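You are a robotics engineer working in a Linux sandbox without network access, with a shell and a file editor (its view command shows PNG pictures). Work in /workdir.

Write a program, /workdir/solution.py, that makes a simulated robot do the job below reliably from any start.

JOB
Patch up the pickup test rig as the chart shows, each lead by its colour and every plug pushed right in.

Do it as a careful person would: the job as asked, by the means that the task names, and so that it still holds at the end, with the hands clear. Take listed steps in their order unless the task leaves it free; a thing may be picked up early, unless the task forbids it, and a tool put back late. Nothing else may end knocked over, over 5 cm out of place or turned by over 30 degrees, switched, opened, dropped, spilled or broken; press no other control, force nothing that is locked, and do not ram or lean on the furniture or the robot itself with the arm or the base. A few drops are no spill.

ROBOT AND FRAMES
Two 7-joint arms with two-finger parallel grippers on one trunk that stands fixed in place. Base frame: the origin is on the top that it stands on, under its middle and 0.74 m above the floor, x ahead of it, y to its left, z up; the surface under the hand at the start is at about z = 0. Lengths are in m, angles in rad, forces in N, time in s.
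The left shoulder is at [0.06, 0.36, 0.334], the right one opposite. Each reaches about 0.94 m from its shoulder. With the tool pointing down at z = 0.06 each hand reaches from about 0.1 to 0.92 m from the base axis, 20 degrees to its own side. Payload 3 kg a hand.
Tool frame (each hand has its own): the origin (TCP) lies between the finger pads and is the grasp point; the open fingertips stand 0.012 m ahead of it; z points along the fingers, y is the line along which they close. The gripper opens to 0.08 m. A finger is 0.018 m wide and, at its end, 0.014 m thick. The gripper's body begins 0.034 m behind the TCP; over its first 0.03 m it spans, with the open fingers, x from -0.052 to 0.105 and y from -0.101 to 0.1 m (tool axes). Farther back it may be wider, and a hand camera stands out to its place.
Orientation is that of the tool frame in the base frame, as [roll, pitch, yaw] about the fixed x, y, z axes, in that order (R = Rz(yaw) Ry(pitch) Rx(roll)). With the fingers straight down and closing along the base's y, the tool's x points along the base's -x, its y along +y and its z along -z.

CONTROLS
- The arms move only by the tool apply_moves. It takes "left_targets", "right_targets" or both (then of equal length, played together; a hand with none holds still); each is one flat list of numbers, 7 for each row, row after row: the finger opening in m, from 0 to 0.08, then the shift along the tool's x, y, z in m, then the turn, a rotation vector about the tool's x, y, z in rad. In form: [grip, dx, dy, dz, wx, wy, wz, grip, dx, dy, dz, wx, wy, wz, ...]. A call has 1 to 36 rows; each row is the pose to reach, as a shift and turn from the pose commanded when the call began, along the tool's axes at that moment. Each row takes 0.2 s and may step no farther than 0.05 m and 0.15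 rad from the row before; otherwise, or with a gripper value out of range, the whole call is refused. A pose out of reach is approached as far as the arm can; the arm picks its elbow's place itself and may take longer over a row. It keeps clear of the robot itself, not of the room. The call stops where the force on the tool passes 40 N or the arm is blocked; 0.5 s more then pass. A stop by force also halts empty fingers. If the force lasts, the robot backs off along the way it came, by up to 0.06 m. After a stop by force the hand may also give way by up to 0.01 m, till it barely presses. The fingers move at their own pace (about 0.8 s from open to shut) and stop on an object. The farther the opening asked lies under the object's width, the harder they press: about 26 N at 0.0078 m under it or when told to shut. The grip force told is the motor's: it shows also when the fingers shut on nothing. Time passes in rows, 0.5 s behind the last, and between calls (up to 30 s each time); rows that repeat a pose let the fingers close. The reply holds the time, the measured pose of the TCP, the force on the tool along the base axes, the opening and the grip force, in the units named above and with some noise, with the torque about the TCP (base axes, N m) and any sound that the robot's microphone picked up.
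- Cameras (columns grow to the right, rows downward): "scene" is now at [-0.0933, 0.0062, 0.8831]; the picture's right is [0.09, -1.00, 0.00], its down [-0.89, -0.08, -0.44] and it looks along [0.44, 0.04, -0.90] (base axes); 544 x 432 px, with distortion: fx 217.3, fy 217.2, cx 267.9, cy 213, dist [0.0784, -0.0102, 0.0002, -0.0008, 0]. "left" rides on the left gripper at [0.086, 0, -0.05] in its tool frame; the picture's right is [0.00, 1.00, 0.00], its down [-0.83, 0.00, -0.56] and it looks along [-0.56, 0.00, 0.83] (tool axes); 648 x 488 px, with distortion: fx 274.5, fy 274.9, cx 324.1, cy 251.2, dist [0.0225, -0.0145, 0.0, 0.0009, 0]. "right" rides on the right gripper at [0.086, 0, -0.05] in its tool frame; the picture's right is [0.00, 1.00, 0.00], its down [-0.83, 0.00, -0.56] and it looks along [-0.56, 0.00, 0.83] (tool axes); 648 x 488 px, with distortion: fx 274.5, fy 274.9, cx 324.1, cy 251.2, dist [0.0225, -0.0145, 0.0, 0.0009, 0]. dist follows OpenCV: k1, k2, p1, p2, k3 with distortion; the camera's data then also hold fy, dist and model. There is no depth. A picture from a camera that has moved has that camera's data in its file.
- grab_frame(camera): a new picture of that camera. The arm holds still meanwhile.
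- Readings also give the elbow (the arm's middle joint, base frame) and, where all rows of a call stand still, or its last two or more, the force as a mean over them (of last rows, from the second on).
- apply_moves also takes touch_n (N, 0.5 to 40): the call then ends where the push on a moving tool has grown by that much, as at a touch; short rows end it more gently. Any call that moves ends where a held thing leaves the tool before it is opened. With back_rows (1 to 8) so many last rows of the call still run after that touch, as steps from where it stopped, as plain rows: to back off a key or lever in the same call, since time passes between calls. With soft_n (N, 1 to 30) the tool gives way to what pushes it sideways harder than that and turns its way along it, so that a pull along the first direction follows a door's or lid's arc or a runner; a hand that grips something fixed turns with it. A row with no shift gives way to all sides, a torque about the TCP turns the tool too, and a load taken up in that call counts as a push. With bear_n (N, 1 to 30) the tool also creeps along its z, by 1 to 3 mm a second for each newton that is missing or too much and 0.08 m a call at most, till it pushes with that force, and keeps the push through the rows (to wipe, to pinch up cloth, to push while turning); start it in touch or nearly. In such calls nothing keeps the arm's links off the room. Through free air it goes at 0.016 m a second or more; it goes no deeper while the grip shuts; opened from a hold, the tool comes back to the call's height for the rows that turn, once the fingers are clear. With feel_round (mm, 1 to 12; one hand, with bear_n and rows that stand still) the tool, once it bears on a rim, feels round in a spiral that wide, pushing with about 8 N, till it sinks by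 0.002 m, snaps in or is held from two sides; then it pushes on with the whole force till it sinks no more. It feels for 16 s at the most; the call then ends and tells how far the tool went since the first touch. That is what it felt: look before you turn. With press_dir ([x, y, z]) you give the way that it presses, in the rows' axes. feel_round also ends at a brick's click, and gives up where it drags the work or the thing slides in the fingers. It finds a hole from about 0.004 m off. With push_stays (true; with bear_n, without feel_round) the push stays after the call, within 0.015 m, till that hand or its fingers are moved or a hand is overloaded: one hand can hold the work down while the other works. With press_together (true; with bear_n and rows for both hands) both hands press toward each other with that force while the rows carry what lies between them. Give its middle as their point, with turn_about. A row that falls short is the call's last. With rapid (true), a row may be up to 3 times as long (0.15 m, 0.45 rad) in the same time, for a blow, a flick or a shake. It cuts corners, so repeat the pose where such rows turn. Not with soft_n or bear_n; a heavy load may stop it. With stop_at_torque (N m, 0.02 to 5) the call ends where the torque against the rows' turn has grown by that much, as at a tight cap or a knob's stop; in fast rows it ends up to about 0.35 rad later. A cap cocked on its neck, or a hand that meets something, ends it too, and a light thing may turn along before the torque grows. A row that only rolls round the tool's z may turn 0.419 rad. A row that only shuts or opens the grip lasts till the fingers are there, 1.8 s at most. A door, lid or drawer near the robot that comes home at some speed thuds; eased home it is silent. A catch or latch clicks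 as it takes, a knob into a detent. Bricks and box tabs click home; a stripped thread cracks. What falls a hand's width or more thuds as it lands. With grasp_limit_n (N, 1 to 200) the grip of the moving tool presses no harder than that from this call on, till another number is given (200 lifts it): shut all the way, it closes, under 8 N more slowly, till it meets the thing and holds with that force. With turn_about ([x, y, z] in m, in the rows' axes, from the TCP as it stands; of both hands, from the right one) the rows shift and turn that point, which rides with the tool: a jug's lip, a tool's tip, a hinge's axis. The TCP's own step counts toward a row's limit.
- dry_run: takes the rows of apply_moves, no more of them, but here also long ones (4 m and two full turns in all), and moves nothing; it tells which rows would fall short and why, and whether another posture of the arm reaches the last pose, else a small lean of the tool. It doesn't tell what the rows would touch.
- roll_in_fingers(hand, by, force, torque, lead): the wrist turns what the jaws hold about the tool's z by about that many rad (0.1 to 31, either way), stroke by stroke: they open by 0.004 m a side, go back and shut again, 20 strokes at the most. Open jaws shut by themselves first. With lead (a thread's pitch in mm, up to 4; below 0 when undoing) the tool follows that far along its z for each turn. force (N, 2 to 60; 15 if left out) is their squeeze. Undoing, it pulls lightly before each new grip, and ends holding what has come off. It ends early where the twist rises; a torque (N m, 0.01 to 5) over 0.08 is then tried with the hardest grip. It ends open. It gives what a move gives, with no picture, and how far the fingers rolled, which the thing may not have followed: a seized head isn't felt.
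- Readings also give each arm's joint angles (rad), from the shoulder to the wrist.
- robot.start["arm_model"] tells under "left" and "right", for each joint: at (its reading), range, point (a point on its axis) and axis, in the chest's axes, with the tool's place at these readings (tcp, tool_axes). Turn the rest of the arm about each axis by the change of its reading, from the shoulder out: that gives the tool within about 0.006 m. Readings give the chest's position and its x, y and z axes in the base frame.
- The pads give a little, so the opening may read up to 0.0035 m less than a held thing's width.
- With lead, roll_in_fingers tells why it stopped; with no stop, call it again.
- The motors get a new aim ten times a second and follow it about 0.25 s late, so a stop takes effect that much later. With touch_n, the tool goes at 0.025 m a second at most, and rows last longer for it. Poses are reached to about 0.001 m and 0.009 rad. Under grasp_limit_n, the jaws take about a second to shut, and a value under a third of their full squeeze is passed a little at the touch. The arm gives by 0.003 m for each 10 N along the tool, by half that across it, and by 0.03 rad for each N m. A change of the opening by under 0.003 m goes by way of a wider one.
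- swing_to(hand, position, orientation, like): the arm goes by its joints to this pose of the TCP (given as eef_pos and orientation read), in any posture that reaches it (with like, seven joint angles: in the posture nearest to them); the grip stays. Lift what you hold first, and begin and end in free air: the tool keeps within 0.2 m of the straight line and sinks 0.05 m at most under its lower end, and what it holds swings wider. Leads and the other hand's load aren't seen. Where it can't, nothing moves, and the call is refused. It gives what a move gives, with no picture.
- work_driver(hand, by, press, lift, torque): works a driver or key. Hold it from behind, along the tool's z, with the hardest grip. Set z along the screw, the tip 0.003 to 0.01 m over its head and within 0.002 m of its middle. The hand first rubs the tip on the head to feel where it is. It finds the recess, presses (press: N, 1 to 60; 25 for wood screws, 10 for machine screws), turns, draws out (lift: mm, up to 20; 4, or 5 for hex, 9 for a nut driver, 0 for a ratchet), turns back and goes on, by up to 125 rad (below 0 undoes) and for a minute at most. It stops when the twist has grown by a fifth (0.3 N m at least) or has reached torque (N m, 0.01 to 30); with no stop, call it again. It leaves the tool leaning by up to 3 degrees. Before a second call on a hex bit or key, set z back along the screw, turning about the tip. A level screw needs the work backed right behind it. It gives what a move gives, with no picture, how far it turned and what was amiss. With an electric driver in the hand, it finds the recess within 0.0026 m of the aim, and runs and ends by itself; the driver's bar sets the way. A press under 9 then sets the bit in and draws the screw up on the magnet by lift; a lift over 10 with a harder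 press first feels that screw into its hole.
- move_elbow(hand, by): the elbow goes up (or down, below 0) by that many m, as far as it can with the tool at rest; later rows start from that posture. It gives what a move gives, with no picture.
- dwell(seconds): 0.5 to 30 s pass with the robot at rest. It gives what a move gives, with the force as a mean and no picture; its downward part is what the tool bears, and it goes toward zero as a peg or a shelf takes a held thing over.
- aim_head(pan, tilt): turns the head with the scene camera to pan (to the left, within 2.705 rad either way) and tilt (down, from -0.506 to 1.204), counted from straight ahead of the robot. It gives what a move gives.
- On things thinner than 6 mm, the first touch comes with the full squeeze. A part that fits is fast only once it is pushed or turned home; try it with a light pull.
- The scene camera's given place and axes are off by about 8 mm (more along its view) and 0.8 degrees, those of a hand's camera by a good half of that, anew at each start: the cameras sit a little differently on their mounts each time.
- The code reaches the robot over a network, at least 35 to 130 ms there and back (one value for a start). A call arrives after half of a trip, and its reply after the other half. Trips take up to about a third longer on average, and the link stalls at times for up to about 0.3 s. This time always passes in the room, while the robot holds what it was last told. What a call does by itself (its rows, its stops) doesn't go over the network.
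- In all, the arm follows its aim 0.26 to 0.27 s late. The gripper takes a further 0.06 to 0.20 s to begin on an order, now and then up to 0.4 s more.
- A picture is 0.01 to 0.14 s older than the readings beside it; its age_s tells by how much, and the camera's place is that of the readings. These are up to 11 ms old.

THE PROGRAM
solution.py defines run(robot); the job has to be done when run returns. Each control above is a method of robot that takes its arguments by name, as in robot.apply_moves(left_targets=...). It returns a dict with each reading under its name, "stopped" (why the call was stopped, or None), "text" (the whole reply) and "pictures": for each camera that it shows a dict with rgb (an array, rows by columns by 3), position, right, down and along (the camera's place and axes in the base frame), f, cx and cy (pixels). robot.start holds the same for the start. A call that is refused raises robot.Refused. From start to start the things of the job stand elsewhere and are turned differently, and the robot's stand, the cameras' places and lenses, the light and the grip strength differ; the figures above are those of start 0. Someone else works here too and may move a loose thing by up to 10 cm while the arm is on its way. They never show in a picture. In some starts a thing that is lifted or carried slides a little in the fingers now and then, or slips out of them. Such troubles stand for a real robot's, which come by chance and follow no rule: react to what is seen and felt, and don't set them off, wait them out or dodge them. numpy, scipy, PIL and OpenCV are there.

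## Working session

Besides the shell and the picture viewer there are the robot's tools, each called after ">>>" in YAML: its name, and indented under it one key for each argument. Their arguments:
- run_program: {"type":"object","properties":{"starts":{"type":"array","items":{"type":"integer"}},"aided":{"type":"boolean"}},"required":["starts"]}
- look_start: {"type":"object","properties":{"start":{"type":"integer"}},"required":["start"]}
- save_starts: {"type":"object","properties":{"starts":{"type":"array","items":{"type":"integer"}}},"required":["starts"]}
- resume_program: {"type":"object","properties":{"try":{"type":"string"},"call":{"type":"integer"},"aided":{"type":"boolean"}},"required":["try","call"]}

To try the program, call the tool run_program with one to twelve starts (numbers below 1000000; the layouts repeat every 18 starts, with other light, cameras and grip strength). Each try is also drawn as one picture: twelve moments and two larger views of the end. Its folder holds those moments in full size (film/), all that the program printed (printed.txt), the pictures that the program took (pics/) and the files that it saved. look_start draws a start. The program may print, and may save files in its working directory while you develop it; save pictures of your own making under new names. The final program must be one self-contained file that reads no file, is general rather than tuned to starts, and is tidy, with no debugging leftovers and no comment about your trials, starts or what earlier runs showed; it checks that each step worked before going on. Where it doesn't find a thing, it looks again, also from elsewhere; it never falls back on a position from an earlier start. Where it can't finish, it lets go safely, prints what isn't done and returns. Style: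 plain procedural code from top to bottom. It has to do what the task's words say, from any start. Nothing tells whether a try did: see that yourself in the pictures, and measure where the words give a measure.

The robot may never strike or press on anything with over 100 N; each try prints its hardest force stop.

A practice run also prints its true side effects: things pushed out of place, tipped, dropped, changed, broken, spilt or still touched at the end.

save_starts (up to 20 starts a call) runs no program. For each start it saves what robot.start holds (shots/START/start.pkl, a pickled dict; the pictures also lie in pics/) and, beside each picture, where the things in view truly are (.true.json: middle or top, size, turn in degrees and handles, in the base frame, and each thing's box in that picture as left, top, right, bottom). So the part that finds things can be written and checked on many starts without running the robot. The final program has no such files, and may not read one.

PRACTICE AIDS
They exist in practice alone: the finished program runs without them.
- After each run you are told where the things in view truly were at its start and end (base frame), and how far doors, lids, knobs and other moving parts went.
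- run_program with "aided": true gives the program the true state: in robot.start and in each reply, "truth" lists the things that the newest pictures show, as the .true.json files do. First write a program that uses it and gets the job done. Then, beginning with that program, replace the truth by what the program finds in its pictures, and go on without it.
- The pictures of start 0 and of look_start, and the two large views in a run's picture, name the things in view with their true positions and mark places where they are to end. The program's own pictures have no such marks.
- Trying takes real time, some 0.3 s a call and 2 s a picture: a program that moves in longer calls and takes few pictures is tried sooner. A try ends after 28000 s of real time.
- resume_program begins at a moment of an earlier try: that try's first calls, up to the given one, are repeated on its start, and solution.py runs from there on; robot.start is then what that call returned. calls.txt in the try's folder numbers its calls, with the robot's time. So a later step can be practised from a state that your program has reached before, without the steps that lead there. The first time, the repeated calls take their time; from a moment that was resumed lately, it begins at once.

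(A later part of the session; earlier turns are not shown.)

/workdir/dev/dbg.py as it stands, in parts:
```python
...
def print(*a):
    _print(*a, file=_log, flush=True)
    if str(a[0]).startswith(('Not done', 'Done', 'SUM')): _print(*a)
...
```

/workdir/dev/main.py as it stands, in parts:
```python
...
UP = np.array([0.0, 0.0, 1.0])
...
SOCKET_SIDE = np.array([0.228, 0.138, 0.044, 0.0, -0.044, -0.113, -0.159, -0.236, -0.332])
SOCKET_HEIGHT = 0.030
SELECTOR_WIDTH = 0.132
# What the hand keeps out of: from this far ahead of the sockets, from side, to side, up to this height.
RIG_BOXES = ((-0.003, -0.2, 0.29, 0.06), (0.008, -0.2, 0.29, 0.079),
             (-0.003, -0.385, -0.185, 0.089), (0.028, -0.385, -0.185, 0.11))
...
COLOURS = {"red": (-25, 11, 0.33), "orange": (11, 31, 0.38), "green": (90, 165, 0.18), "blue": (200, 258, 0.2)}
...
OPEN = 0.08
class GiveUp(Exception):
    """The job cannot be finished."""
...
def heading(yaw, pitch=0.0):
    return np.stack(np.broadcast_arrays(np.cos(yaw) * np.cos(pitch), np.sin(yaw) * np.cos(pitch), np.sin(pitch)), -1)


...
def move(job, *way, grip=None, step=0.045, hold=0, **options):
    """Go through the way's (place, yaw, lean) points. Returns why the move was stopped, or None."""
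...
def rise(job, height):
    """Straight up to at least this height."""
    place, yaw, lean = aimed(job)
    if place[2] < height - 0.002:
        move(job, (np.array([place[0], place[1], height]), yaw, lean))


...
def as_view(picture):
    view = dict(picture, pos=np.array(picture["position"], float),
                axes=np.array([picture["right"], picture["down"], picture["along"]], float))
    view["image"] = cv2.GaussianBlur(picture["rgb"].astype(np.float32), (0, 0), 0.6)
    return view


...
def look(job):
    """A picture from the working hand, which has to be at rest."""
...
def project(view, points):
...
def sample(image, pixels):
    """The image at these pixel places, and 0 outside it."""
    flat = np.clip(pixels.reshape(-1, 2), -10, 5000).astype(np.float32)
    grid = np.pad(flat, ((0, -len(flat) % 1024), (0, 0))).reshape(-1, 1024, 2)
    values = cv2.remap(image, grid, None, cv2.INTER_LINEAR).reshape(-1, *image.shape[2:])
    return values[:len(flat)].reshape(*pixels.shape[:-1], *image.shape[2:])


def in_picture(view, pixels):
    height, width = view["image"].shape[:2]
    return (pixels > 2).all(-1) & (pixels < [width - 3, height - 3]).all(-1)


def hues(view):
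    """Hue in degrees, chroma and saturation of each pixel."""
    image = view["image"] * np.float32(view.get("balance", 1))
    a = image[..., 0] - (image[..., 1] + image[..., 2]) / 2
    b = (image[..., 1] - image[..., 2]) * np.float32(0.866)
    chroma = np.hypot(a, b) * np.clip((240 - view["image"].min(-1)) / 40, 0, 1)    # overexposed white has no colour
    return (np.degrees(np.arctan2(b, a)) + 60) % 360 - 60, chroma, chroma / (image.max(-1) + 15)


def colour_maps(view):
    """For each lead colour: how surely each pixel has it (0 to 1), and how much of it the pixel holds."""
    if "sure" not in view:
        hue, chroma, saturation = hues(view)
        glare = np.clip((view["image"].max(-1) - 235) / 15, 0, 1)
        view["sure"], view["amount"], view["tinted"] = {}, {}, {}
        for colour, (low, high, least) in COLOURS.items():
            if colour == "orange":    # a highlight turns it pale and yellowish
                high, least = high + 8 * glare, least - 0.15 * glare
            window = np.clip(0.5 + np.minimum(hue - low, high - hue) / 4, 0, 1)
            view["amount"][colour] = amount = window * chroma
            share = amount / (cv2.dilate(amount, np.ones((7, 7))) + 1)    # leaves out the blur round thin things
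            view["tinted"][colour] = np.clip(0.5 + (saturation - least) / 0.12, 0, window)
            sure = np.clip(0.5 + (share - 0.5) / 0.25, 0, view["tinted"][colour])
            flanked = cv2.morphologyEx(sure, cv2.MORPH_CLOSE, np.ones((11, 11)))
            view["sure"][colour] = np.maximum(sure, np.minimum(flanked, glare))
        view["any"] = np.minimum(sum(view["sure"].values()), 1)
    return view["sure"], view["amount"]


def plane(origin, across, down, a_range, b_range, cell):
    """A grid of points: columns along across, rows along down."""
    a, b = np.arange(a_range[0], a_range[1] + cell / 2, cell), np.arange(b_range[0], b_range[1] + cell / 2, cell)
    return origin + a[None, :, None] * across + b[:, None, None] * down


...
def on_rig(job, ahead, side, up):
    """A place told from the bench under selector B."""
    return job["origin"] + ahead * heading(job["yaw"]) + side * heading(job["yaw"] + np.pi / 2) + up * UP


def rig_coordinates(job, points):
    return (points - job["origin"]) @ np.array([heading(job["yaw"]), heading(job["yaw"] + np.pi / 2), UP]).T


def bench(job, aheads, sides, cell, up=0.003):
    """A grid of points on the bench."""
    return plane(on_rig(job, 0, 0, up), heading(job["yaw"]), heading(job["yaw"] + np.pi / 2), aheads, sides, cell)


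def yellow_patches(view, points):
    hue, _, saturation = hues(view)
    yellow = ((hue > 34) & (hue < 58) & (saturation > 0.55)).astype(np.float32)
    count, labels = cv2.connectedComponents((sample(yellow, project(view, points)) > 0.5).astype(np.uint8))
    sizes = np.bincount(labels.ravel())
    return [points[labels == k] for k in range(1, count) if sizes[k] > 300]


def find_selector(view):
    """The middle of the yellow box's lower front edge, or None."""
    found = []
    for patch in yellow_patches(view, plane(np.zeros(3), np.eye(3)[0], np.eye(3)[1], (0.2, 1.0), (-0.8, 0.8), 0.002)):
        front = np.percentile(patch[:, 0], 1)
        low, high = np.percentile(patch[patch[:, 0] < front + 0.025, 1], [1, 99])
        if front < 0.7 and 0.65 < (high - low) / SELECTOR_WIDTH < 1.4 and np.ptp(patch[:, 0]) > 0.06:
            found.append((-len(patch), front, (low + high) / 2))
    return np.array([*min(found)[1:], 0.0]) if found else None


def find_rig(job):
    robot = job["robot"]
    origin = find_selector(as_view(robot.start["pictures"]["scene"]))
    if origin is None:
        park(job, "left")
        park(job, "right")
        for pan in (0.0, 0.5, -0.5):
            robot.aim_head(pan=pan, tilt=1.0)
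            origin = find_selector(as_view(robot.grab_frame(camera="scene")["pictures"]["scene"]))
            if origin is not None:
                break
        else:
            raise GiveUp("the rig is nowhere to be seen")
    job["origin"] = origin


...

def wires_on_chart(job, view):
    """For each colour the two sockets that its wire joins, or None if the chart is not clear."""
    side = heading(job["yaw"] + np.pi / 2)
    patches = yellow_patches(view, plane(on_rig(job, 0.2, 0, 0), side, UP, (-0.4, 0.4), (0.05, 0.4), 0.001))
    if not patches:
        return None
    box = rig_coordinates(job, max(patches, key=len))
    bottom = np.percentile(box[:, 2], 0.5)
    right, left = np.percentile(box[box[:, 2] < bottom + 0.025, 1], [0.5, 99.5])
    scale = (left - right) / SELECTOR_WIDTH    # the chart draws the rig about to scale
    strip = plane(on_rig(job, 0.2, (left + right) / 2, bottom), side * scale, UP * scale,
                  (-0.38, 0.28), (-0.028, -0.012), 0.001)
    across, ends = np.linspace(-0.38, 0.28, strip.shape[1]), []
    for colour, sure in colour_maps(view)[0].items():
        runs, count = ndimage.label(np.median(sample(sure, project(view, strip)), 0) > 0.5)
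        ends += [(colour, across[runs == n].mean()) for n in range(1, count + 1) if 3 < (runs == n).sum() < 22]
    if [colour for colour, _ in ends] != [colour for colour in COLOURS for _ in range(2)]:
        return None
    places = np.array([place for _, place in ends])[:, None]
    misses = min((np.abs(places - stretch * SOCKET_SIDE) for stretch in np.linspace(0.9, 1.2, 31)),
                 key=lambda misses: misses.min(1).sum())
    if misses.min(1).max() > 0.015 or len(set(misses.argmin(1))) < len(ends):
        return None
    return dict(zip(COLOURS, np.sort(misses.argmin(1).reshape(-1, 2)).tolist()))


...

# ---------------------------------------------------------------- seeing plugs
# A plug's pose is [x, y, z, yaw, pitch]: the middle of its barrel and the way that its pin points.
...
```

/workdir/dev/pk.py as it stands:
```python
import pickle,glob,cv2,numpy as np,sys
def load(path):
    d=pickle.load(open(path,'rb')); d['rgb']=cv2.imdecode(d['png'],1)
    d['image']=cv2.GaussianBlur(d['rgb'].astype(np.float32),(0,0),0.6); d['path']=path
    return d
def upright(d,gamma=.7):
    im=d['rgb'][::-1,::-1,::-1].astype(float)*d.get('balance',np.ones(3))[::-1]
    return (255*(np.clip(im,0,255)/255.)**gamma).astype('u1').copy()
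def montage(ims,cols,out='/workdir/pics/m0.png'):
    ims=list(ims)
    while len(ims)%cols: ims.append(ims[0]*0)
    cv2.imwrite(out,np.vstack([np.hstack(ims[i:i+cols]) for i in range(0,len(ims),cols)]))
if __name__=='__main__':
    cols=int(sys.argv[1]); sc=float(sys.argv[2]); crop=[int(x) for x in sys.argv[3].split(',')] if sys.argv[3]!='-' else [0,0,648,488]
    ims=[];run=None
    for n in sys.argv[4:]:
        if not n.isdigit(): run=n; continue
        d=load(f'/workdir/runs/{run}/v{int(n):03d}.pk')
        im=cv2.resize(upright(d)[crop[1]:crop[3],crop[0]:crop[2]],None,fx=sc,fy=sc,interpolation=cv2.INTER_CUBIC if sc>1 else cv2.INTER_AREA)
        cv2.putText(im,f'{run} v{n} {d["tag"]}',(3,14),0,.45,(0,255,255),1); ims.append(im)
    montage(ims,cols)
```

>>> run_program:
  starts: [7202,7204,7205,7208,7211,7212,7213,7214,7217]

```text
start 7202: the program ran to its end; ended at 456 s after 265 calls; force stops 0; side effects: none; picture: runs/021_start7202/film.png
truly, at the start (base frame, m): red patch lead middle [0.237, -0.05, 0.003]; red jack plug middle [0.359, -0.027, 0.007], turned 90.0 degrees; red jack plug middle [0.359, -0.073, 0.007], turned 90.0 degrees; blue patch lead middle [0.275, 0.227, 0.003]; blue jack plug middle [0.398, 0.22, 0.007], turned 76.0 degrees; blue jack plug middle [0.387, 0.175, 0.007], turned 76.0 degrees; green patch lead middle [0.243, -0.176, 0.003]; green jack plug middle [0.356, -0.128, 0.007], turned 102.0 degrees; green jack plug middle [0.366, -0.174, 0.007], turned 102.0 degrees; orange patch lead middle [0.285, 0.112, 0.003]; orange jack plug middle [0.405, 0.08, 0.007], turned 64.0 degrees; orange jack plug middle [0.385, 0.038, 0.007], turned 64.0 degrees; patch chart middle [0.686, 0.02, 0.133],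 turned -90.0 degrees; red scrap tray middle [0.33, -0.415, 0.014], turned -90.0 degrees
truly, at the end (base frame, m): red patch lead middle [0.368, 0.199, 0.025]; red jack plug middle [0.466, 0.106, 0.03], turned 90.0 degrees; red jack plug middle [0.466, 0.29, 0.03], turned 91.0 degrees; blue patch lead middle [0.351, 0.129, 0.016]; blue jack plug middle [0.466, 0.2, 0.03], turned 90.0 degrees; blue jack plug middle [0.466, 0.062, 0.03], turned 90.0 degrees; green patch lead middle [0.355, -0.009, 0.017]; green jack plug middle [0.466, -0.051, 0.03], turned 90.0 degrees; green jack plug middle [0.466, 0.018, 0.03], turned 90.0 degrees; orange patch lead middle [0.347, -0.133, 0.014]; orange jack plug middle [0.466, -0.097, 0.03], turned 90.0 degrees; orange jack plug middle [0.466, -0.174, 0.03], turned 90.0 degrees; pickup leaflet middle [0.579, -0.61, 0.133], turned -90.0 degrees; red scrap tray middle [0.33, -0.415, 0.014], turned -90.0 degrees; new copper coil middle [0.3, -0.785, 0.006], turned -82.0 degrees; pickup baseplate middle [0.38, -0.81, 0.009], turned -94.0 degrees
Done: every plug is right in.

start 7204: the program ran to its end; ended at 459 s after 263 calls; force stops 0; side effects: none; picture: runs/021_start7204/film.png
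truly, at the start (base frame, m): red patch lead middle [0.253, 0.028, 0.003]; red jack plug middle [0.375, 0.009, 0.007], turned 70.0 degrees; red jack plug middle [0.359, -0.035, 0.007], turned 70.0 degrees; blue patch lead middle [0.268, 0.223, 0.003]; blue jack plug middle [0.391, 0.214, 0.007], turned 75.0 degrees; blue jack plug middle [0.38, 0.17, 0.007], turned 75.0 degrees; green patch lead middle [0.291, -0.226, 0.003]; green jack plug middle [0.381, -0.142, 0.007], turned 123.0 degrees; green jack plug middle [0.405, -0.18, 0.007], turned 123.0 degrees; orange patch lead middle [0.255, 0.123, 0.003]; orange jack plug middle [0.379, 0.121, 0.007], turned 78.0 degrees; orange jack plug middle [0.369, 0.076, 0.007], turned 78.0 degrees; patch chart middle [0.685, -0.031, 0.133], turned -90.0 degrees; pickup leaflet middle [0.579, -0.61, 0.133], turned -90.0 degrees; red scrap tray middle [0.33, -0.415, 0.014], turned -90.0 degrees
truly, at the end (base frame, m): red patch lead middle [0.369, 0.198, 0.024]; red jack plug middle [0.466, 0.106, 0.03], turned 90.0 degrees; red jack plug middle [0.466, 0.29, 0.03], turned 90.0 degrees; blue patch lead middle [0.351, 0.129, 0.016]; blue jack plug middle [0.466, 0.2, 0.03], turned 90.0 degrees; blue jack plug middle [0.466, 0.062, 0.03], turned 90.0 degrees; green patch lead middle [0.347, -0.014, 0.016]; green jack plug middle [0.466, 0.018, 0.03], turned 90.0 degrees; green jack plug middle [0.467, -0.051, 0.03], turned 90.0 degrees; orange patch lead middle [0.347, -0.132, 0.014]; orange jack plug middle [0.467, -0.097, 0.03], turned 90.0 degrees; orange jack plug middle [0.467, -0.174, 0.03], turned 90.0 degrees; pickup leaflet middle [0.579, -0.61, 0.133], turned -90.0 degrees; red scrap tray middle [0.33, -0.415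, 0.014], turned -90.0 degrees; new copper coil middle [0.3, -0.785, 0.006], turned -82.0 degrees; pickup baseplate middle [0.38, -0.81, 0.009], turned -94.0 degrees
Done: every plug is right in.

start 7205: the program ran to its end; ended at 476 s after 281 calls; force stops 0; side effects: none; picture: runs/021_start7205/film.png
truly, at the start (base frame, m): red patch lead middle [0.279, -0.038, 0.003]; red jack plug middle [0.401, -0.018, 0.007], turned 88.0 degrees; red jack plug middle [0.4, -0.064, 0.007], turned 89.0 degrees; blue patch lead middle [0.227, 0.184, 0.003]; blue jack plug middle [0.343, 0.225, 0.007], turned 99.0 degrees; blue jack plug middle [0.35, 0.179, 0.007], turned 99.0 degrees; green patch lead middle [0.251, -0.132, 0.003]; green jack plug middle [0.373, -0.116, 0.007], turned 87.0 degrees; green jack plug middle [0.371, -0.162, 0.007], turned 87.0 degrees; orange patch lead middle [0.265, 0.084, 0.003]; orange jack plug middle [0.388, 0.068, 0.007], turned 72.0 degrees; orange jack plug middle [0.374, 0.025, 0.007], turned 72.0 degrees; patch chart middle [0.686, 0.02, 0.133], turned -90.0 degrees; red scrap tray middle [0.33, -0.415, 0.014], turned -90.0 degrees
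truly, at the end (base frame, m): red patch lead middle [0.368, 0.198, 0.024]; red jack plug middle [0.466, 0.106, 0.03], turned 90.0 degrees; red jack plug middle [0.466, 0.29, 0.03], turned 91.0 degrees; blue patch lead middle [0.35, 0.129, 0.016]; blue jack plug middle [0.466, 0.2, 0.03], turned 90.0 degrees; blue jack plug middle [0.466, 0.062, 0.03], turned 90.0 degrees; green patch lead middle [0.354, -0.013, 0.017]; green jack plug middle [0.466, -0.051, 0.03], turned 90.0 degrees; green jack plug middle [0.466, 0.018, 0.03], turned 90.0 degrees; orange patch lead middle [0.347, -0.131, 0.014]; orange jack plug middle [0.467, -0.097, 0.03], turned 90.0 degrees; orange jack plug middle [0.466, -0.174, 0.03], turned 90.0 degrees; pickup leaflet middle [0.579, -0.61, 0.133], turned -90.0 degrees; red scrap tray middle [0.33, -0.415, 0.014], turned -90.0 degrees; new copper coil middle [0.3, -0.785, 0.006], turned -82.0 degrees; pickup baseplate middle [0.38, -0.81, 0.009], turned -94.0 degrees
Done: every plug is right in.

start 7208: the program ran to its end; ended at 464 s after 267 calls; force stops 0; side effects: none; picture: runs/021_start7208/film.png
truly, at the start (base frame, m): red patch lead middle [0.258, -0.06, 0.003]; red jack plug middle [0.38, -0.044, 0.007], turned 87.0 degrees; red jack plug middle [0.377, -0.09, 0.007], turned 87.0 degrees; blue patch lead middle [0.27, 0.192, 0.003]; blue jack plug middle [0.39, 0.222, 0.007], turned 93.0 degrees; blue jack plug middle [0.392, 0.176, 0.007], turned 93.0 degrees; green patch lead middle [0.23, -0.151, 0.003]; green jack plug middle [0.353, -0.158, 0.007], turned 76.0 degrees; green jack plug middle [0.342, -0.203, 0.007], turned 76.0 degrees; orange patch lead middle [0.248, 0.014, 0.003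]; orange jack plug middle [0.365, 0.052, 0.007], turned 97.0 degrees; orange jack plug middle [0.371, 0.007, 0.007], turned 97.0 degrees; patch chart middle [0.689, 0.019, 0.133], turned -90.0 degrees
truly, at the end (base frame, m): red patch lead middle [0.367, 0.199, 0.025]; red jack plug middle [0.466, 0.106, 0.03], turned 90.0 degrees; red jack plug middle [0.466, 0.29, 0.03], turned 90.0 degrees; blue patch lead middle [0.35, 0.13, 0.016]; blue jack plug middle [0.466, 0.2, 0.03], turned 89.0 degrees; blue jack plug middle [0.466, 0.062, 0.03], turned 90.0 degrees; green patch lead middle [0.347, -0.02, 0.015]; green jack plug middle [0.466, 0.018, 0.03], turned 90.0 degrees; green jack plug middle [0.466, -0.051, 0.03], turned 90.0 degrees; orange patch lead middle [0.353, -0.138, 0.017]; orange jack plug middle [0.466, -0.174, 0.03], turned 90.0 degrees; orange jack plug middle [0.467, -0.097, 0.03], turned 90.0 degrees; pickup leaflet middle [0.579, -0.61, 0.133], turned -90.0 degrees; red scrap tray middle [0.33, -0.415, 0.014], turned -90.0 degrees; new copper coil middle [0.3, -0.785, 0.006], turned -82.0 degrees; pickup baseplate middle [0.38, -0.81, 0.009], turned -94.0 degrees
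Done: every plug is right in.

start 7211: the program ran to its end; ended at 500 s after 283 calls; force stops 0; side effects: none; picture: runs/021_start7211/film.png
truly, at the start (base frame, m): red patch lead middle [0.26, -0.045, 0.003]; red jack plug middle [0.383, -0.031, 0.007], turned 86.0 degrees; red jack plug middle [0.379, -0.077, 0.007], turned 86.0 degrees; blue patch lead middle [0.267, 0.22, 0.003]; blue jack plug middle [0.39, 0.223, 0.007], turned 81.0 degrees; blue jack plug middle [0.383, 0.177, 0.007], turned 81.0 degrees; green patch lead middle [0.262, -0.194, 0.003]; green jack plug middle [0.377, -0.151, 0.007], turned 100.0 degrees; green jack plug middle [0.385, -0.196, 0.007], turned 100.0 degrees; orange patch lead middle [0.259, 0.05, 0.003]; orange jack plug middle [0.381, 0.068, 0.007], turned 87.0 degrees; orange jack plug middle [0.379, 0.022, 0.007], turned 87.0 degrees; patch chart middle [0.686, 0.02, 0.133], turned -90.0 degrees
truly, at the end (base frame, m): red patch lead middle [0.369, 0.198, 0.024]; red jack plug middle [0.466, 0.106, 0.03], turned 90.0 degrees; red jack plug middle [0.466, 0.29, 0.03], turned 91.0 degrees; blue patch lead middle [0.351, 0.129, 0.016]; blue jack plug middle [0.466, 0.2, 0.03], turned 90.0 degrees; blue jack plug middle [0.466, 0.062, 0.03], turned 90.0 degrees; green patch lead middle [0.354, -0.012, 0.017]; green jack plug middle [0.466, -0.051, 0.03], turned 90.0 degrees; green jack plug middle [0.466, 0.018, 0.03], turned 90.0 degrees; orange patch lead middle [0.347, -0.132, 0.014]; orange jack plug middle [0.466, -0.097, 0.03], turned 90.0 degrees; orange jack plug middle [0.466, -0.174, 0.03], turned 90.0 degrees; pickup leaflet middle [0.579, -0.61, 0.133], turned -90.0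 degrees; red scrap tray middle [0.33, -0.415, 0.014], turned -90.0 degrees; new copper coil middle [0.3, -0.785, 0.006], turned -82.0 degrees; pickup baseplate middle [0.38, -0.81, 0.009], turned -94.0 degrees
Done: every plug is right in.

start 7212: the program ran to its end; ended at 469 s after 263 calls; force stops 0; side effects: none; picture: runs/021_start7212/film.png
truly, at the start (base frame, m): red patch lead middle [0.258, -0.108, 0.003]; red jack plug middle [0.338, -0.014, 0.007], turned 128.0 degrees; red jack plug middle [0.367, -0.051, 0.007], turned 128.0 degrees; blue patch lead middle [0.264, 0.205, 0.003]; blue jack plug middle [0.387, 0.216, 0.007], turned 84.0 degrees; blue jack plug middle [0.383, 0.17, 0.007], turned 84.0 degrees; green patch lead middle [0.259, -0.254, 0.003]; green jack plug middle [0.349, -0.17, 0.007], turned 122.0 degrees; green jack plug middle [0.373, -0.209, 0.007], turned 122.0 degrees; orange patch lead middle [0.263, 0.129, 0.003]; orange jack plug middle [0.387, 0.128, 0.007], turned 79.0 degrees; orange jack plug middle [0.378, 0.083, 0.007], turned 79.0 degrees; patch chart middle [0.686, 0.02, 0.133], turned -90.0 degrees; red scrap tray middle [0.33, -0.415, 0.014], turned -90.0 degrees
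truly, at the end (base frame, m): red patch lead middle [0.37, 0.198, 0.023]; red jack plug middle [0.466, 0.106, 0.03], turned 90.0 degrees; red jack plug middle [0.466, 0.29, 0.03], turned 90.0 degrees; blue patch lead middle [0.351, 0.13, 0.016]; blue jack plug middle [0.466, 0.2, 0.03], turned 90.0 degrees; blue jack plug middle [0.466, 0.062, 0.03], turned 90.0 degrees; green patch lead middle [0.347, -0.015, 0.016]; green jack plug middle [0.466, 0.018, 0.03], turned 90.0 degrees; green jack plug middle [0.466, -0.051, 0.03], turned 91.0 degrees; orange patch lead middle [0.347, -0.132, 0.015]; orange jack plug middle [0.466, -0.097, 0.03], turned 90.0 degrees; orange jack plug middle [0.466, -0.174, 0.03], turned 90.0 degrees; pickup leaflet middle [0.579, -0.61, 0.133], turned -90.0 degrees; red scrap tray middle [0.33, -0.415, 0.014], turned -90.0 degrees; new copper coil middle [0.3, -0.785, 0.006], turned -82.0 degrees; pickup baseplate middle [0.38, -0.81, 0.009], turned -94.0 degrees
Done: every plug is right in.

start 7213: the program ran to its end; ended at 468 s after 281 calls; force stops 0; side effects: none; picture: runs/021_start7213/film.png
truly, at the start (base frame, m): red patch lead middle [0.237, -0.048, 0.003]; red jack plug middle [0.355, -0.011, 0.007], turned 96.0 degrees; red jack plug middle [0.36, -0.057, 0.007], turned 96.0 degrees; blue patch lead middle [0.287, 0.171, 0.003]; blue jack plug middle [0.402, 0.218, 0.007], turned 101.0 degrees; blue jack plug middle [0.411, 0.173, 0.007], turned 101.0 degrees; green patch lead middle [0.216, -0.21, 0.003]; green jack plug middle [0.308, -0.127, 0.007], turned 121.0 degrees; green jack plug middle [0.332, -0.167, 0.007], turned 121.0 degrees; orange patch lead middle [0.287, 0.047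, 0.003]; orange jack plug middle [0.409, 0.069, 0.007], turned 90.0 degrees; orange jack plug middle [0.409, 0.023, 0.007], turned 90.0 degrees; patch chart middle [0.686, 0.02, 0.133], turned -90.0 degrees
truly, at the end (base frame, m): red patch lead middle [0.371, 0.198, 0.024]; red jack plug middle [0.466, 0.106, 0.03], turned 90.0 degrees; red jack plug middle [0.466, 0.29, 0.03], turned 91.0 degrees; blue patch lead middle [0.351, 0.129, 0.015]; blue jack plug middle [0.466, 0.2, 0.03], turned 90.0 degrees; blue jack plug middle [0.466, 0.062, 0.03], turned 90.0 degrees; green patch lead middle [0.354, -0.012, 0.017]; green jack plug middle [0.466, -0.051, 0.03], turned 90.0 degrees; green jack plug middle [0.466, 0.018, 0.03], turned 90.0 degrees; orange patch lead middle [0.347, -0.132, 0.015]; orange jack plug middle [0.466, -0.097, 0.03], turned 90.0 degrees; orange jack plug middle [0.466, -0.174, 0.03], turned 90.0 degrees; pickup leaflet middle [0.579, -0.61, 0.133], turned -90.0 degrees; red scrap tray middle [0.33, -0.415, 0.014], turned -90.0 degrees; new copper coil middle [0.3, -0.785, 0.006], turned -82.0 degrees; pickup baseplate middle [0.38, -0.81, 0.009], turned -94.0 degrees
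Done: every plug is right in.

start 7214: the program ran to its end; ended at 514 s after 308 calls; force stops 0; side effects: none; picture: runs/021_start7214/film.png
truly, at the start (base frame, m): red patch lead middle [0.261, 0.002, 0.003]; red jack plug middle [0.384, -0.009, 0.007], turned 74.0 degrees; red jack plug middle [0.371, -0.053, 0.007], turned 74.0 degrees; blue patch lead middle [0.288, 0.2, 0.003]; blue jack plug middle [0.409, 0.223, 0.007], turned 90.0 degrees; blue jack plug middle [0.409, 0.177, 0.007], turned 90.0 degrees; green patch lead middle [0.248, -0.096, 0.003]; green jack plug middle [0.37, -0.119, 0.007], turned 69.0 degrees; green jack plug middle [0.353, -0.161, 0.007], turned 69.0 degrees; orange patch lead middle [0.284, 0.094, 0.003]; orange jack plug middle [0.404, 0.124, 0.007], turned 93.0 degrees; orange jack plug middle [0.407, 0.078, 0.007], turned 93.0 degrees; patch chart middle [0.686, 0.02, 0.133], turned -90.0 degrees
truly, at the end (base frame, m): red patch lead middle [0.373, 0.197, 0.022]; red jack plug middle [0.466, 0.106, 0.03], turned 90.0 degrees; red jack plug middle [0.466, 0.29, 0.03], turned 91.0 degrees; blue patch lead middle [0.351, 0.129, 0.016]; blue jack plug middle [0.466, 0.2, 0.03], turned 90.0 degrees; blue jack plug middle [0.466, 0.062, 0.03], turned 90.0 degrees; green patch lead middle [0.347, -0.014, 0.017]; green jack plug middle [0.466, 0.018, 0.03], turned 90.0 degrees; green jack plug middle [0.466, -0.051, 0.03], turned 90.0 degrees; orange patch lead middle [0.347, -0.132, 0.015]; orange jack plug middle [0.466, -0.097, 0.03], turned 90.0 degrees; orange jack plug middle [0.467, -0.174, 0.03], turned 90.0 degrees; pickup leaflet middle [0.579, -0.61, 0.133], turned -90.0 degrees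; red scrap tray middle [0.33, -0.415, 0.014], turned -90.0 degrees; new copper coil middle [0.3, -0.785, 0.006], turned -82.0 degrees; pickup baseplate middle [0.38, -0.81, 0.009], turned -94.0 degrees
Done: every plug is right in.

start 7217: the program ran to its end; ended at 40 s after 34 calls; force stops 0; side effects: none; picture: runs/021_start7217/film.png
truly, at the start (base frame, m): red patch lead middle [0.287, -0.075, 0.003]; red jack plug middle [0.406, -0.041, 0.007], turned 95.0 degrees; red jack plug middle [0.41, -0.087, 0.007], turned 95.0 degrees; blue patch lead middle [0.234, 0.171, 0.003]; blue jack plug middle [0.346, 0.222, 0.007], turned 104.0 degrees; blue jack plug middle [0.357, 0.177, 0.007], turned 104.0 degrees; green patch lead middle [0.273, -0.212, 0.003]; green jack plug middle [0.37, -0.136, 0.007], turned 117.0 degrees; green jack plug middle [0.391, -0.178, 0.007], turned 117.0 degrees; orange patch lead middle [0.286, 0.098, 0.003]; orange jack plug middle [0.407, 0.125, 0.007], turned 92.0 degrees; orange jack plug middle [0.408, 0.079, 0.007], turned 92.0 degrees; patch chart middle [0.686, 0.02, 0.133], turned -90.0 degrees; red scrap tray middle [0.33, -0.415, 0.014], turned -90.0 degrees; pickup leaflet middle [0.579, -0.61, 0.133], turned -90.0 degrees
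truly, at the end (base frame, m): red patch lead middle [0.287, -0.075, 0.003]; red jack plug middle [0.406, -0.041, 0.007], turned 95.0 degrees; red jack plug middle [0.41, -0.087, 0.007], turned 95.0 degrees; blue patch lead middle [0.234, 0.171, 0.003]; blue jack plug middle [0.346, 0.222, 0.007], turned 104.0 degrees; blue jack plug middle [0.357, 0.177, 0.007], turned 104.0 degrees; green patch lead middle [0.273, -0.212, 0.003]; green jack plug middle [0.37, -0.136, 0.007], turned 117.0 degrees; green jack plug middle [0.391, -0.178, 0.007], turned 117.0 degrees; orange patch lead middle [0.286, 0.098, 0.003]; orange jack plug middle [0.407, 0.125, 0.007], turned 92.0 degrees; orange jack plug middle [0.408, 0.079, 0.007], turned 92.0 degrees; pickup leaflet middle [0.579, -0.61, 0.133], turned -90.0 degrees; red scrap tray middle [0.33, -0.415, 0.014], turned -90.0 degrees; new copper coil middle [0.3, -0.785, 0.006], turned -82.0 degrees; pickup baseplate middle [0.38, -0.81, 0.009], turned -94.0 degrees
Not done (the chart could not be read): all leads
```

View /workdir/runs/020_start5407/film.png

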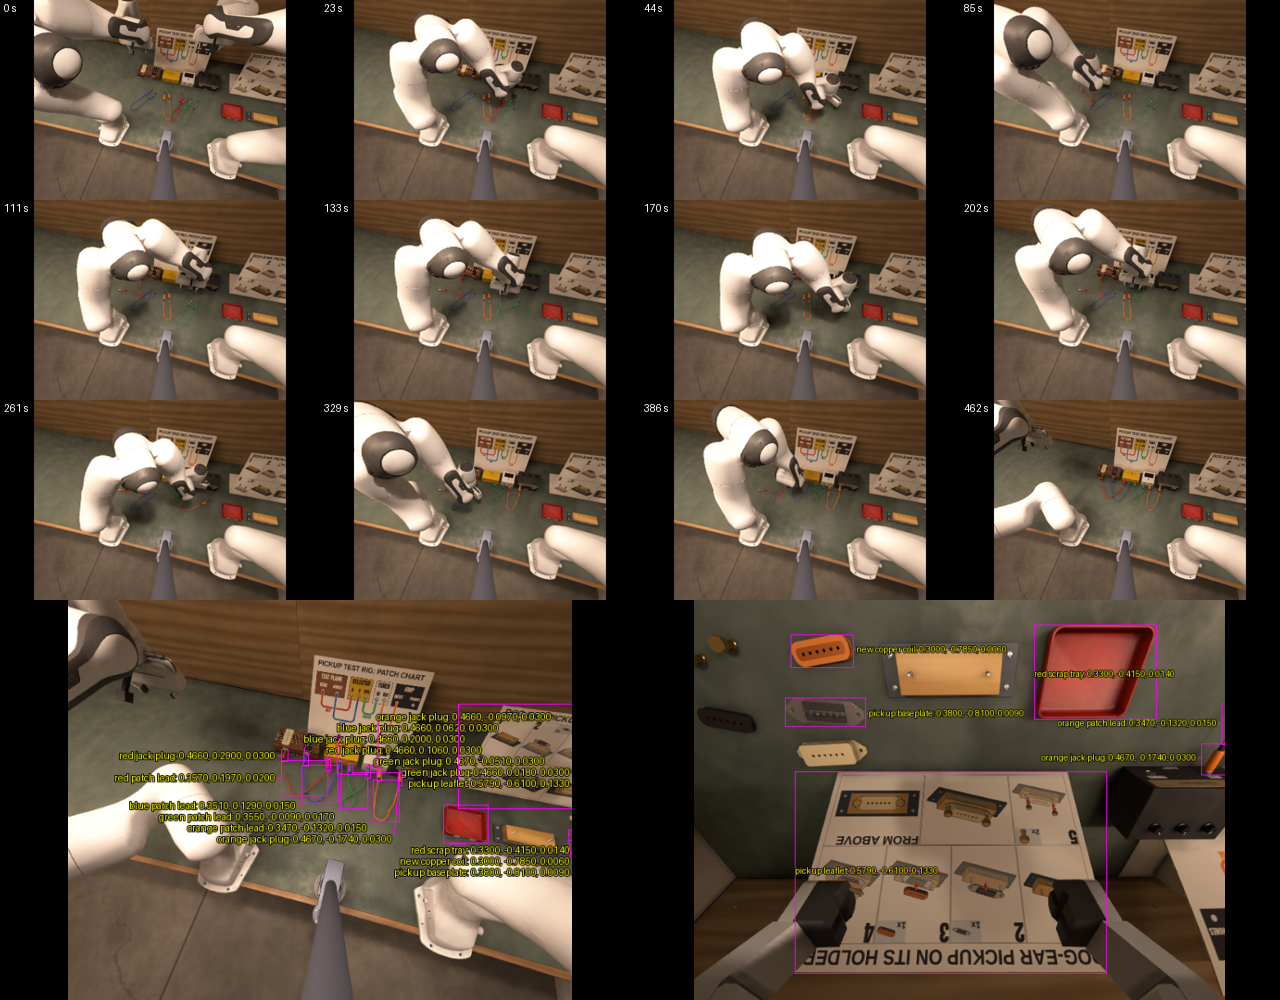

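```bash
cd /workdir && ls runs/021_start7217 runs/021_start7217/pics && cat runs/021_start7217/calls.txt | cut -c1-140 | tail -14
```

```text
runs/021_start7217:
calls.txt
film
film.png
pics
printed.txt
solution.py

runs/021_start7217/pics:
000_left.json
000_left.png
000_right.json
000_right.png
000_scene.json
000_scene.png
005_left.json
005_left.png
008_left.json
008_left.png
012_left.json
012_left.png
015_left.json
015_left.png
019_left.json
019_left.png
022_left.json
022_left.png
026_left.json
026_left.png
029_left.json
029_left.png
033_left.json
033_left.png
035_left.json
035_left.png
038_left.json
038_left.png
21 22.5 s apply_moves
22 22.6 s grab_frame
23 22.7 s dry_run
24 25.1 s apply_moves
25 25.1 s grab_frame
26 29.7 s apply_moves
27 31.5 s apply_moves
28 31.7 s grab_frame
29 33.2 s apply_moves
30 33.3 s grab_frame
31 35.1 s apply_moves
32 35.1 s grab_frame
33 36.6 s apply_moves
34 40.2 s apply_moves
```

```bash
cd /workdir && python - <<'E'
import cv2,numpy as np
ims=[cv2.imread(f'runs/021_start7217/pics/{n}_left.png')[::-1,::-1] for n in ('005','033','035','038')]
cv2.imwrite('pics/m0.png',np.vstack([np.hstack(ims[:2]),np.hstack(ims[2:])]))
E
cat runs/021_start7217/pics/033_left.json
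```

```text
{"position": [0.3426, 0.0254, 0.2473], "right": [-0.0012, 1.0, -0.0054], "down": [0.5028, 0.0053, 0.8643], "along": [0.8643, -0.0017, -0.5029], "f": 274.5, "cx": 324.1, "cy": 251.2, "fy": 274.9, "dist": [0.0225, -0.0145, 0.0, 0.0009, 0], "model": "radial", "age_s": 0.08}
```

View /workdir/pics/m0.png

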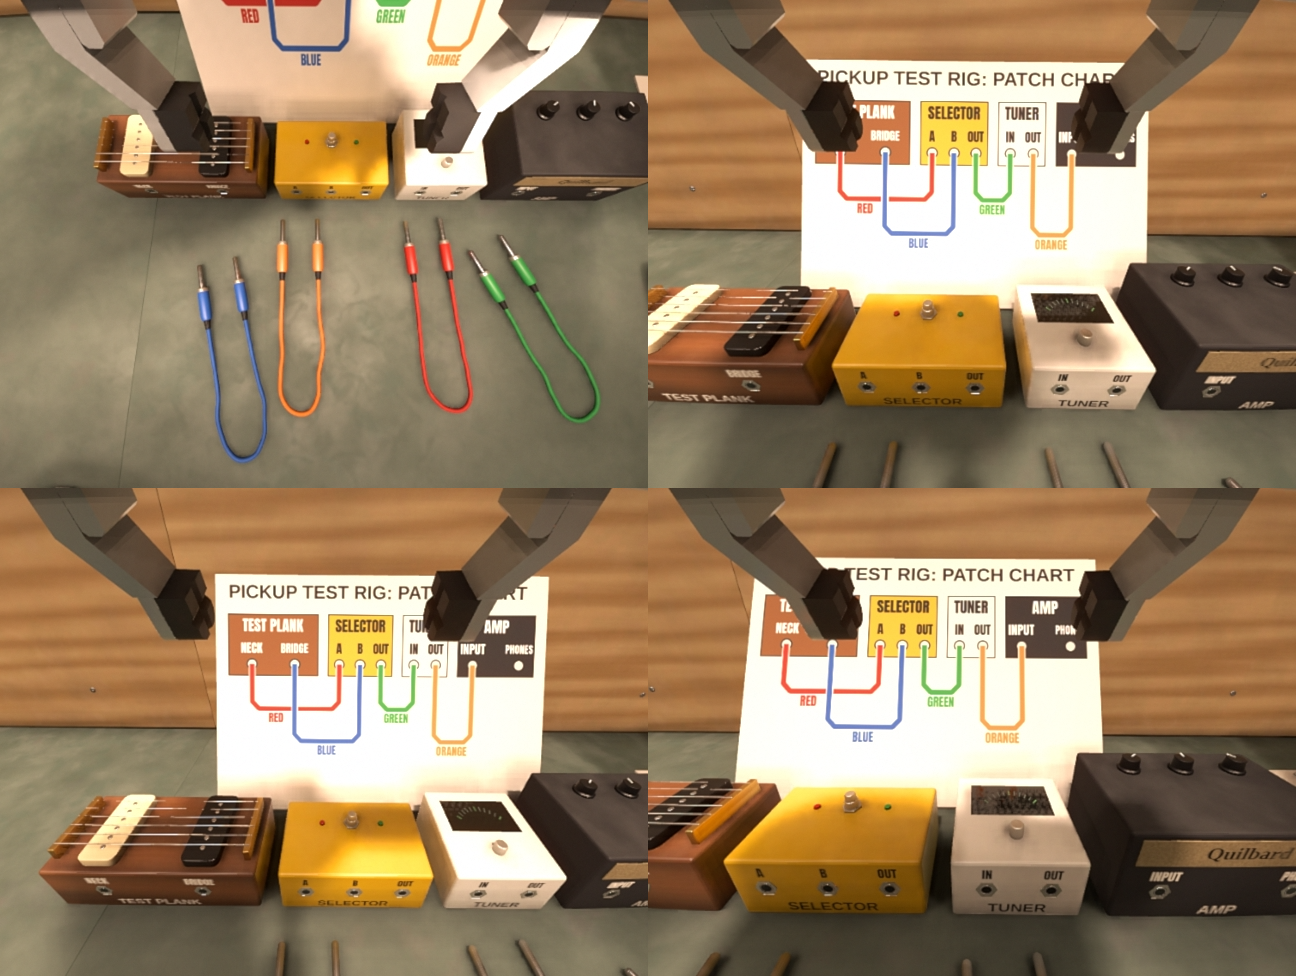

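```bash
cd /workdir && cat > dev/t28.py <<'E'
import sys,json; sys.path.insert(0,'/workdir/dev')
import main as M; from main import *
def loadp(p):
    d=json.load(open(p+'.json')); d['rgb']=cv2.imread(p+'.png')[...,::-1].copy(); return as_view(d)
if __name__=='__main__':
    job={'origin':np.array([.4745,.062,0]),'yaw':0.}
    v=loadp('runs/021_start7217/pics/005_left')
    pixels = project(v, bench(job, (-0.25, -0.04), (-0.25, 0.25), 0.005))
    mat = np.median(sample(v["image"], pixels)[in_picture(v, pixels)], 0); bal=mat.mean()/mat; print(mat,bal)
    for n in ('033','035','038'):
        view=loadp(f'runs/021_start7217/pics/{n}_left'); view['balance']=bal
        side = heading(job["yaw"] + np.pi / 2)
        patches = yellow_patches(view, plane(on_rig(job, 0.2, 0, 0), side, UP, (-0.4, 0.4), (0.05, 0.4), 0.001))
        print(n,[len(p) for p in patches], wires_on_chart(job,view))
        box = rig_coordinates(job, max(patches, key=len))
        bottom = np.percentile(box[:, 2], 0.5)
        right, left = np.percentile(box[box[:, 2] < bottom + 0.025, 1], [0.5, 99.5])
        scale = (left - right) / SELECTOR_WIDTH; print(scale,bottom)
        strip = plane(on_rig(job, 0.2, (left + right) / 2, bottom), side * scale, UP * scale,(-0.38, 0.28), (-0.028, -0.012), 0.001)
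        across=np.linspace(-0.38, 0.28, strip.shape[1])
        for colour, sure in colour_maps(view)[0].items():
            runs, count = ndimage.label(np.median(sample(sure, project(view, strip)), 0) > 0.5)
            print('  ',colour,[(round(across[runs == k].mean(),3),int((runs==k).sum())) for k in range(1,count+1)])
        h,c,s=(np.median(sample(x,project(view,strip)),0) for x in hues(view)); rgb=np.median(sample(view['image'],project(view,strip)),0)
        pk,_=__import__('scipy.signal').signal.find_peaks(c,height=20,prominence=20)
        print('  ',[(round(across[i],3),int(h[i]),int(c[i]),round(float(s[i]),2),rgb[i].astype(int).tolist()) for i in pk])
E
python dev/t28.py | sed 's/np.float64//g'
```

```text
[148.0483  134.39597 106.84961] [0.87650204 0.96553963 1.2144605 ]
033 [] NoneTraceback (most recent call last):
  File "/workdir/dev/t28.py", line 15, in <module>
    box = rig_coordinates(job, max(patches, key=len))
                               ~~~^^^^^^^^^^^^^^^^^^
ValueError: max() iterable argument is empty
```

```bash
cd /workdir && python - <<'E'
import sys; sys.path.insert(0,'dev')
from t28 import *
v=loadp('runs/021_start7217/pics/033_left')
for bal in (np.array([0.87650204,0.96553963,1.2144605]),np.ones(3)):
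    v['balance']=bal; h,c,s=hues(v)
    for name,(x,y) in dict(yellow=(960-648,125),yellow2=(940-648,126),orange=(1033-648,200),orange2=(1071-648,200),red=(840-648,180),blue=(885-648,180),green=(976-648,185),paper=(900-648,260),brown=(870-648,125),box=(920-648,340),wall=(1200-648,150)).items():
        r,cc=487-y,647-x
        print(name,v['image'][r,cc].astype(int),int(h[r,cc]),int(c[r,cc]),round(float(s[r,cc]),2))
    print()
E
ls shots | wc -l; ls dev/*.py | tr '\n' ' '
```

```text
yellow [254 220  73] 55 128 0.54
yellow2 [254 221  76] 56 126 0.53
orange [244 180 103] 33 77 0.34
orange2 [247 175  96] 31 86 0.37
red [236  94  71] 1 118 0.53
blue [121 136 195] 229 119 0.48
green [131 196 105] 128 68 0.34
paper [254 254 254] 225 0 0.0
brown [206 119  70] 17 84 0.43
box [205 134  25] 40 131 0.67
wall [185 131  80] 26 56 0.32

yellow [254 220  73] 49 166 0.62
yellow2 [254 221  76] 49 164 0.61
orange [244 180 103] 32 122 0.47
orange2 [247 175  96] 31 130 0.5
red [236  94  71] 7 154 0.62
blue [121 136 195] 228 67 0.32
green [131 196 105] 103 81 0.38
paper [254 254 254] 234 0 0.0
brown [206 119  70] 20 119 0.54
box [205 134  25] 36 157 0.71
wall [185 131  80] 29 90 0.45

58
dev/dbg.py dev/e1.py dev/e2.py dev/e3.py dev/e4.py dev/e5.py dev/e6.py dev/fault.py dev/fault2.py dev/fk.py dev/geo.py dev/held.py dev/inhand.py dev/lg.py dev/lib0.py dev/lib1.py dev/main.py dev/main_v1.py dev/main_v2.py dev/main_v3.py dev/main_v4.py dev/main_v5.py dev/main_v6.py dev/main_v7.py dev/main_v8.py dev/mk.py dev/mont.py dev/pk.py dev/t1.py dev/t10.py dev/t11.py dev/t12.py dev/t13.py dev/t14.py dev/t2.py dev/t20.py dev/t21.py dev/t22.py dev/t23.py dev/t24.py dev/t25.py dev/t26.py dev/t27.py dev/t28.py dev/t3.py dev/t4.py dev/t5.py dev/t6.py dev/t7.py dev/t8.py dev/t9.py 
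```

```bash
cd /workdir && python - <<'E'
s=open('dev/main.py').read()
old=s[s.index("def hues(view):"):s.index("def colour_maps")]
new='''def hue_and_chroma(colours):
    a = colours[..., 0] - (colours[..., 1] + colours[..., 2]) / 2
    b = (colours[..., 1] - colours[..., 2]) * np.float32(0.866)
    return (np.degrees(np.arctan2(b, a)) + 60) % 360 - 60, np.hypot(a, b)


def hues(view):
    """Hue in degrees, chroma and saturation of each pixel."""
    image = view["image"] * np.float32(view.get("balance", 1))
    hue, chroma = hue_and_chroma(image)
    chroma *= np.clip((240 - view["image"].min(-1)) / 40, 0, 1)    # overexposed white has no colour
    return hue, chroma, chroma / (image.max(-1) + 15)


'''
s=s.replace(old,new)
old=s[s.index("def yellow_patches(view, points):"):s.index("def find_rig(job):")]
new='''def yellow_patches(view, points):
    """The yellow patches among a grid of points: first the surely yellow ones, then paler and warmer ones."""
    hue, _, saturation = hues(view)
    pixels = project(view, points)
    for low, high, least in ((34, 58, 0.55), (38, 75, 0.4), (42, 80, 0.22), (26, 58, 0.6)):
        yellow = ((hue > low) & (hue < high) & (saturation > least)).astype(np.float32)
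        labels, _ = ndimage.label(sample(yellow, pixels) > 0.5, np.ones((3, 3)))
        sizes = np.bincount(labels.ravel())
        yield from (points[labels == k] for k in np.argsort(-sizes) if k and sizes[k] > 300)


def find_selector(view):
    """The middle of the yellow box's lower front edge, or None."""
    for patch in yellow_patches(view, plane(np.zeros(3), np.eye(3)[0], np.eye(3)[1], (0.2, 1.0), (-0.8, 0.8), 0.002)):
        front = np.percentile(patch[:, 0], 1)
        low, high = np.percentile(patch[patch[:, 0] < front + 0.025, 1], [1, 99])
        if front < 0.7 and 0.65 < (high - low) / SELECTOR_WIDTH < 1.4 and np.ptp(patch[:, 0]) > 0.06:
            return np.array([front, (low + high) / 2, 0.0])
    return None


'''
s=s.replace(old,new)
old=s[s.index("def wires_on_chart(job, view):"):s.index("# ---------------------------------------------------------------- seeing plugs")]
new='''def wires_under(job, view, box):
    """Taking this patch for the selector on the chart: for each colour the two sockets that its wire joins,
    or None if that is not clear."""
    side, box = heading(job["yaw"] + np.pi / 2), rig_coordinates(job, box)
    bottom = np.percentile(box[:, 2], 0.5)
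    right, left = np.percentile(box[box[:, 2] < bottom + 0.025, 1], [0.5, 99.5])
    scale = (left - right) / SELECTOR_WIDTH    # the chart draws the rig about to scale
    strip = plane(on_rig(job, CHART_AHEAD, (left + right) / 2, bottom), side * scale, UP * scale,
                  (-0.38, 0.28), (-0.028, -0.012), 0.001)
    colours = np.median(sample(view["image"], project(view, strip)), 0) + 1
    ink = colours / ndimage.grey_closing(colours, (25, 1))    # as a share of the paper beside it
    hue, chroma = hue_and_chroma(ink)
    runs, count = ndimage.label(chroma > 0.14)
    across = np.linspace(-0.38, 0.28, len(runs))
    ends = np.array(sorted((np.median(hue[runs == n]), across[runs == n].mean())
                           for n in range(1, count + 1) if 3 < (runs == n).sum() < 22))
    if len(ends) != 2 * len(COLOURS):
        return None
    steps = np.diff(ends[:, 0])
    if steps[::2].max() > steps[1::2].min() / 2 or not all(
            low - 20 < end < high + 20 for end, (low, high, _) in zip(ends[::2, 0], COLOURS.values())):
        return None
    misses = min((np.abs(ends[:, 1:] - stretch * SOCKET_SIDE) for stretch in np.linspace(0.9, 1.2, 31)),
                 key=lambda misses: misses.min(1).sum())
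    if misses.min(1).max() > 0.015 or len(set(misses.argmin(1))) < len(ends):
        return None
    return dict(zip(COLOURS, np.sort(misses.argmin(1).reshape(-1, 2)).tolist()))


def wires_on_chart(job, view):
    board = plane(on_rig(job, CHART_AHEAD, 0, 0), heading(job["yaw"] + np.pi / 2), UP, (-0.4, 0.4), (0.05, 0.4), 0.001)
    readings = (wires_under(job, view, patch) for patch in yellow_patches(view, board))
    return next((wires for wires in readings if wires), None)


def read_chart(job):
    rise(job, 0.12)
    for side, up, lean in ((-0.04, 0.24, 0.45), (0.03, 0.28, 0.4), (-0.1, 0.22, 0.55), (0.1, 0.24, 0.45)):
        move(job, (on_rig(job, -0.03, side, up), job["yaw"], lean), grip=OPEN, hold=1)
        job["wires"] = wires_on_chart(job, look(job))
        if job["wires"]:
            return
    raise GiveUp("the chart could not be read")


'''
s=s.replace(old,new)
s=s.replace("SELECTOR_WIDTH = 0.132\n","SELECTOR_WIDTH = 0.132\nCHART_AHEAD = 0.2    # about how far behind the sockets the chart stands\n")
open('dev/main.py','w').write(s)
E
awk 'length>120' dev/main.py
cat > dev/aug.py <<'E'
import sys,json,glob,re; sys.path.insert(0,'/workdir/dev')
from pk import load
import numpy as np, cv2
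def relight(v,gain,g=2.2):
    lin=(v['rgb']/255.)**g*gain
    rgb=(np.clip(lin,0,1)**(1/g)*255).round().astype('u1')
    d={k:x for k,x in v.items() if k not in('sure','amount','tinted','any')}
    d.update(rgb=rgb,image=cv2.GaussianBlur(rgb.astype(np.float32),(0,0),0.6)); return d
def mat_of(M,job,v):
    pixels = M.project(v, M.bench(job, (-0.25, -0.04), (-0.25, 0.25), 0.005))
    return np.median(M.sample(v["image"], pixels)[M.in_picture(v, pixels)], 0)
def runs(pat='01[0-9]_*'): return [r for r in sorted(glob.glob('/workdir/runs/'+pat)) if glob.glob(r+'/v010.pk') and 'wires_on_chart' in open(r+'/log.txt').read()]
def chart_no(r):
    L=open(r+'/log.txt').read(); return int(re.findall(r'view v(\d+)',L[:L.index('wires_on_chart')])[-1])
E
cat > dev/t29.py <<'E'
from aug import *
import main as M, main_v8 as O
from t28 import loadp
TRUE={'red':[0,2],'orange':[6,7],'green':[4,5],'blue':[1,3]}
cases=[]
for r in runs():
    c=load(f'{r}/v{chart_no(r):03d}.pk'); cases.append((r[-12:],c['job'],load(r+'/v001.pk'),c))
job={'origin':np.array([.4745,.062,0]),'yaw':0.}
for n in ('033','035','038'): cases.append(('7217'+n,job,loadp('/workdir/runs/021_start7217/pics/005_left'),loadp(f'/workdir/runs/021_start7217/pics/{n}_left')))
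mats=np.array([mat_of(M,j,o) for _,j,o,_ in cases]); print(len(cases),'mat G',np.percentile(mats[:,1],[0,10,50,90,100]).round(),'R/G',np.percentile(mats[:,0]/mats[:,1],[0,10,50,90,100]).round(2),'B/G',np.percentile(mats[:,2]/mats[:,1],[0,10,50,90,100]).round(2))
for name,gain in dict(same=1,x15=1.5,x22=2.2,half=.5,quarter=.25,warm=np.array([1.25,1,.75]),cold=np.array([.8,1,1.3]),warm2=np.array([2,1.6,1.2])).items():
    res={}
    for n,j,o,c in cases:
        mat=mat_of(M,j,relight(o,gain))
        for tag,X in (('old',O),('new',M)):
            w=X.wires_on_chart(j,dict(relight(c,gain),balance=mat.mean()/mat))
            res.setdefault((tag,'ok' if w==TRUE else 'none' if w is None else 'WRONG'),[]).append(n)
    print(name,{k:(len(v) if k[1]=='ok' or k[0]=='old' else v) for k,v in sorted(res.items())})
E
python dev/t29.py
```

```text
51 mat G [ 56.  64.  87. 114. 134.] R/G [0.93 1.05 1.08 1.12 1.18] B/G [0.74 0.76 0.79 0.81 0.85]
same {('new', 'ok'): 51, ('old', 'none'): 3, ('old', 'ok'): 48}
x15 {('new', 'ok'): 51, ('old', 'none'): 5, ('old', 'ok'): 46}
x22 {('new', 'none'): ['7217033', '7217035', '7217038'], ('new', 'ok'): 48, ('old', 'none'): 13, ('old', 'ok'): 38}
half {('new', 'ok'): 51, ('old', 'none'): 3, ('old', 'ok'): 48}
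quarter {('new', 'ok'): 51, ('old', 'none'): 3, ('old', 'ok'): 48}
warm {('new', 'ok'): 51, ('old', 'none'): 4, ('old', 'ok'): 47}
cold {('new', 'ok'): 51, ('old', 'none'): 3, ('old', 'ok'): 48}
warm2 {('new', 'none'): ['7217035'], ('new', 'ok'): 50, ('old', 'none'): 13, ('old', 'ok'): 38}
```

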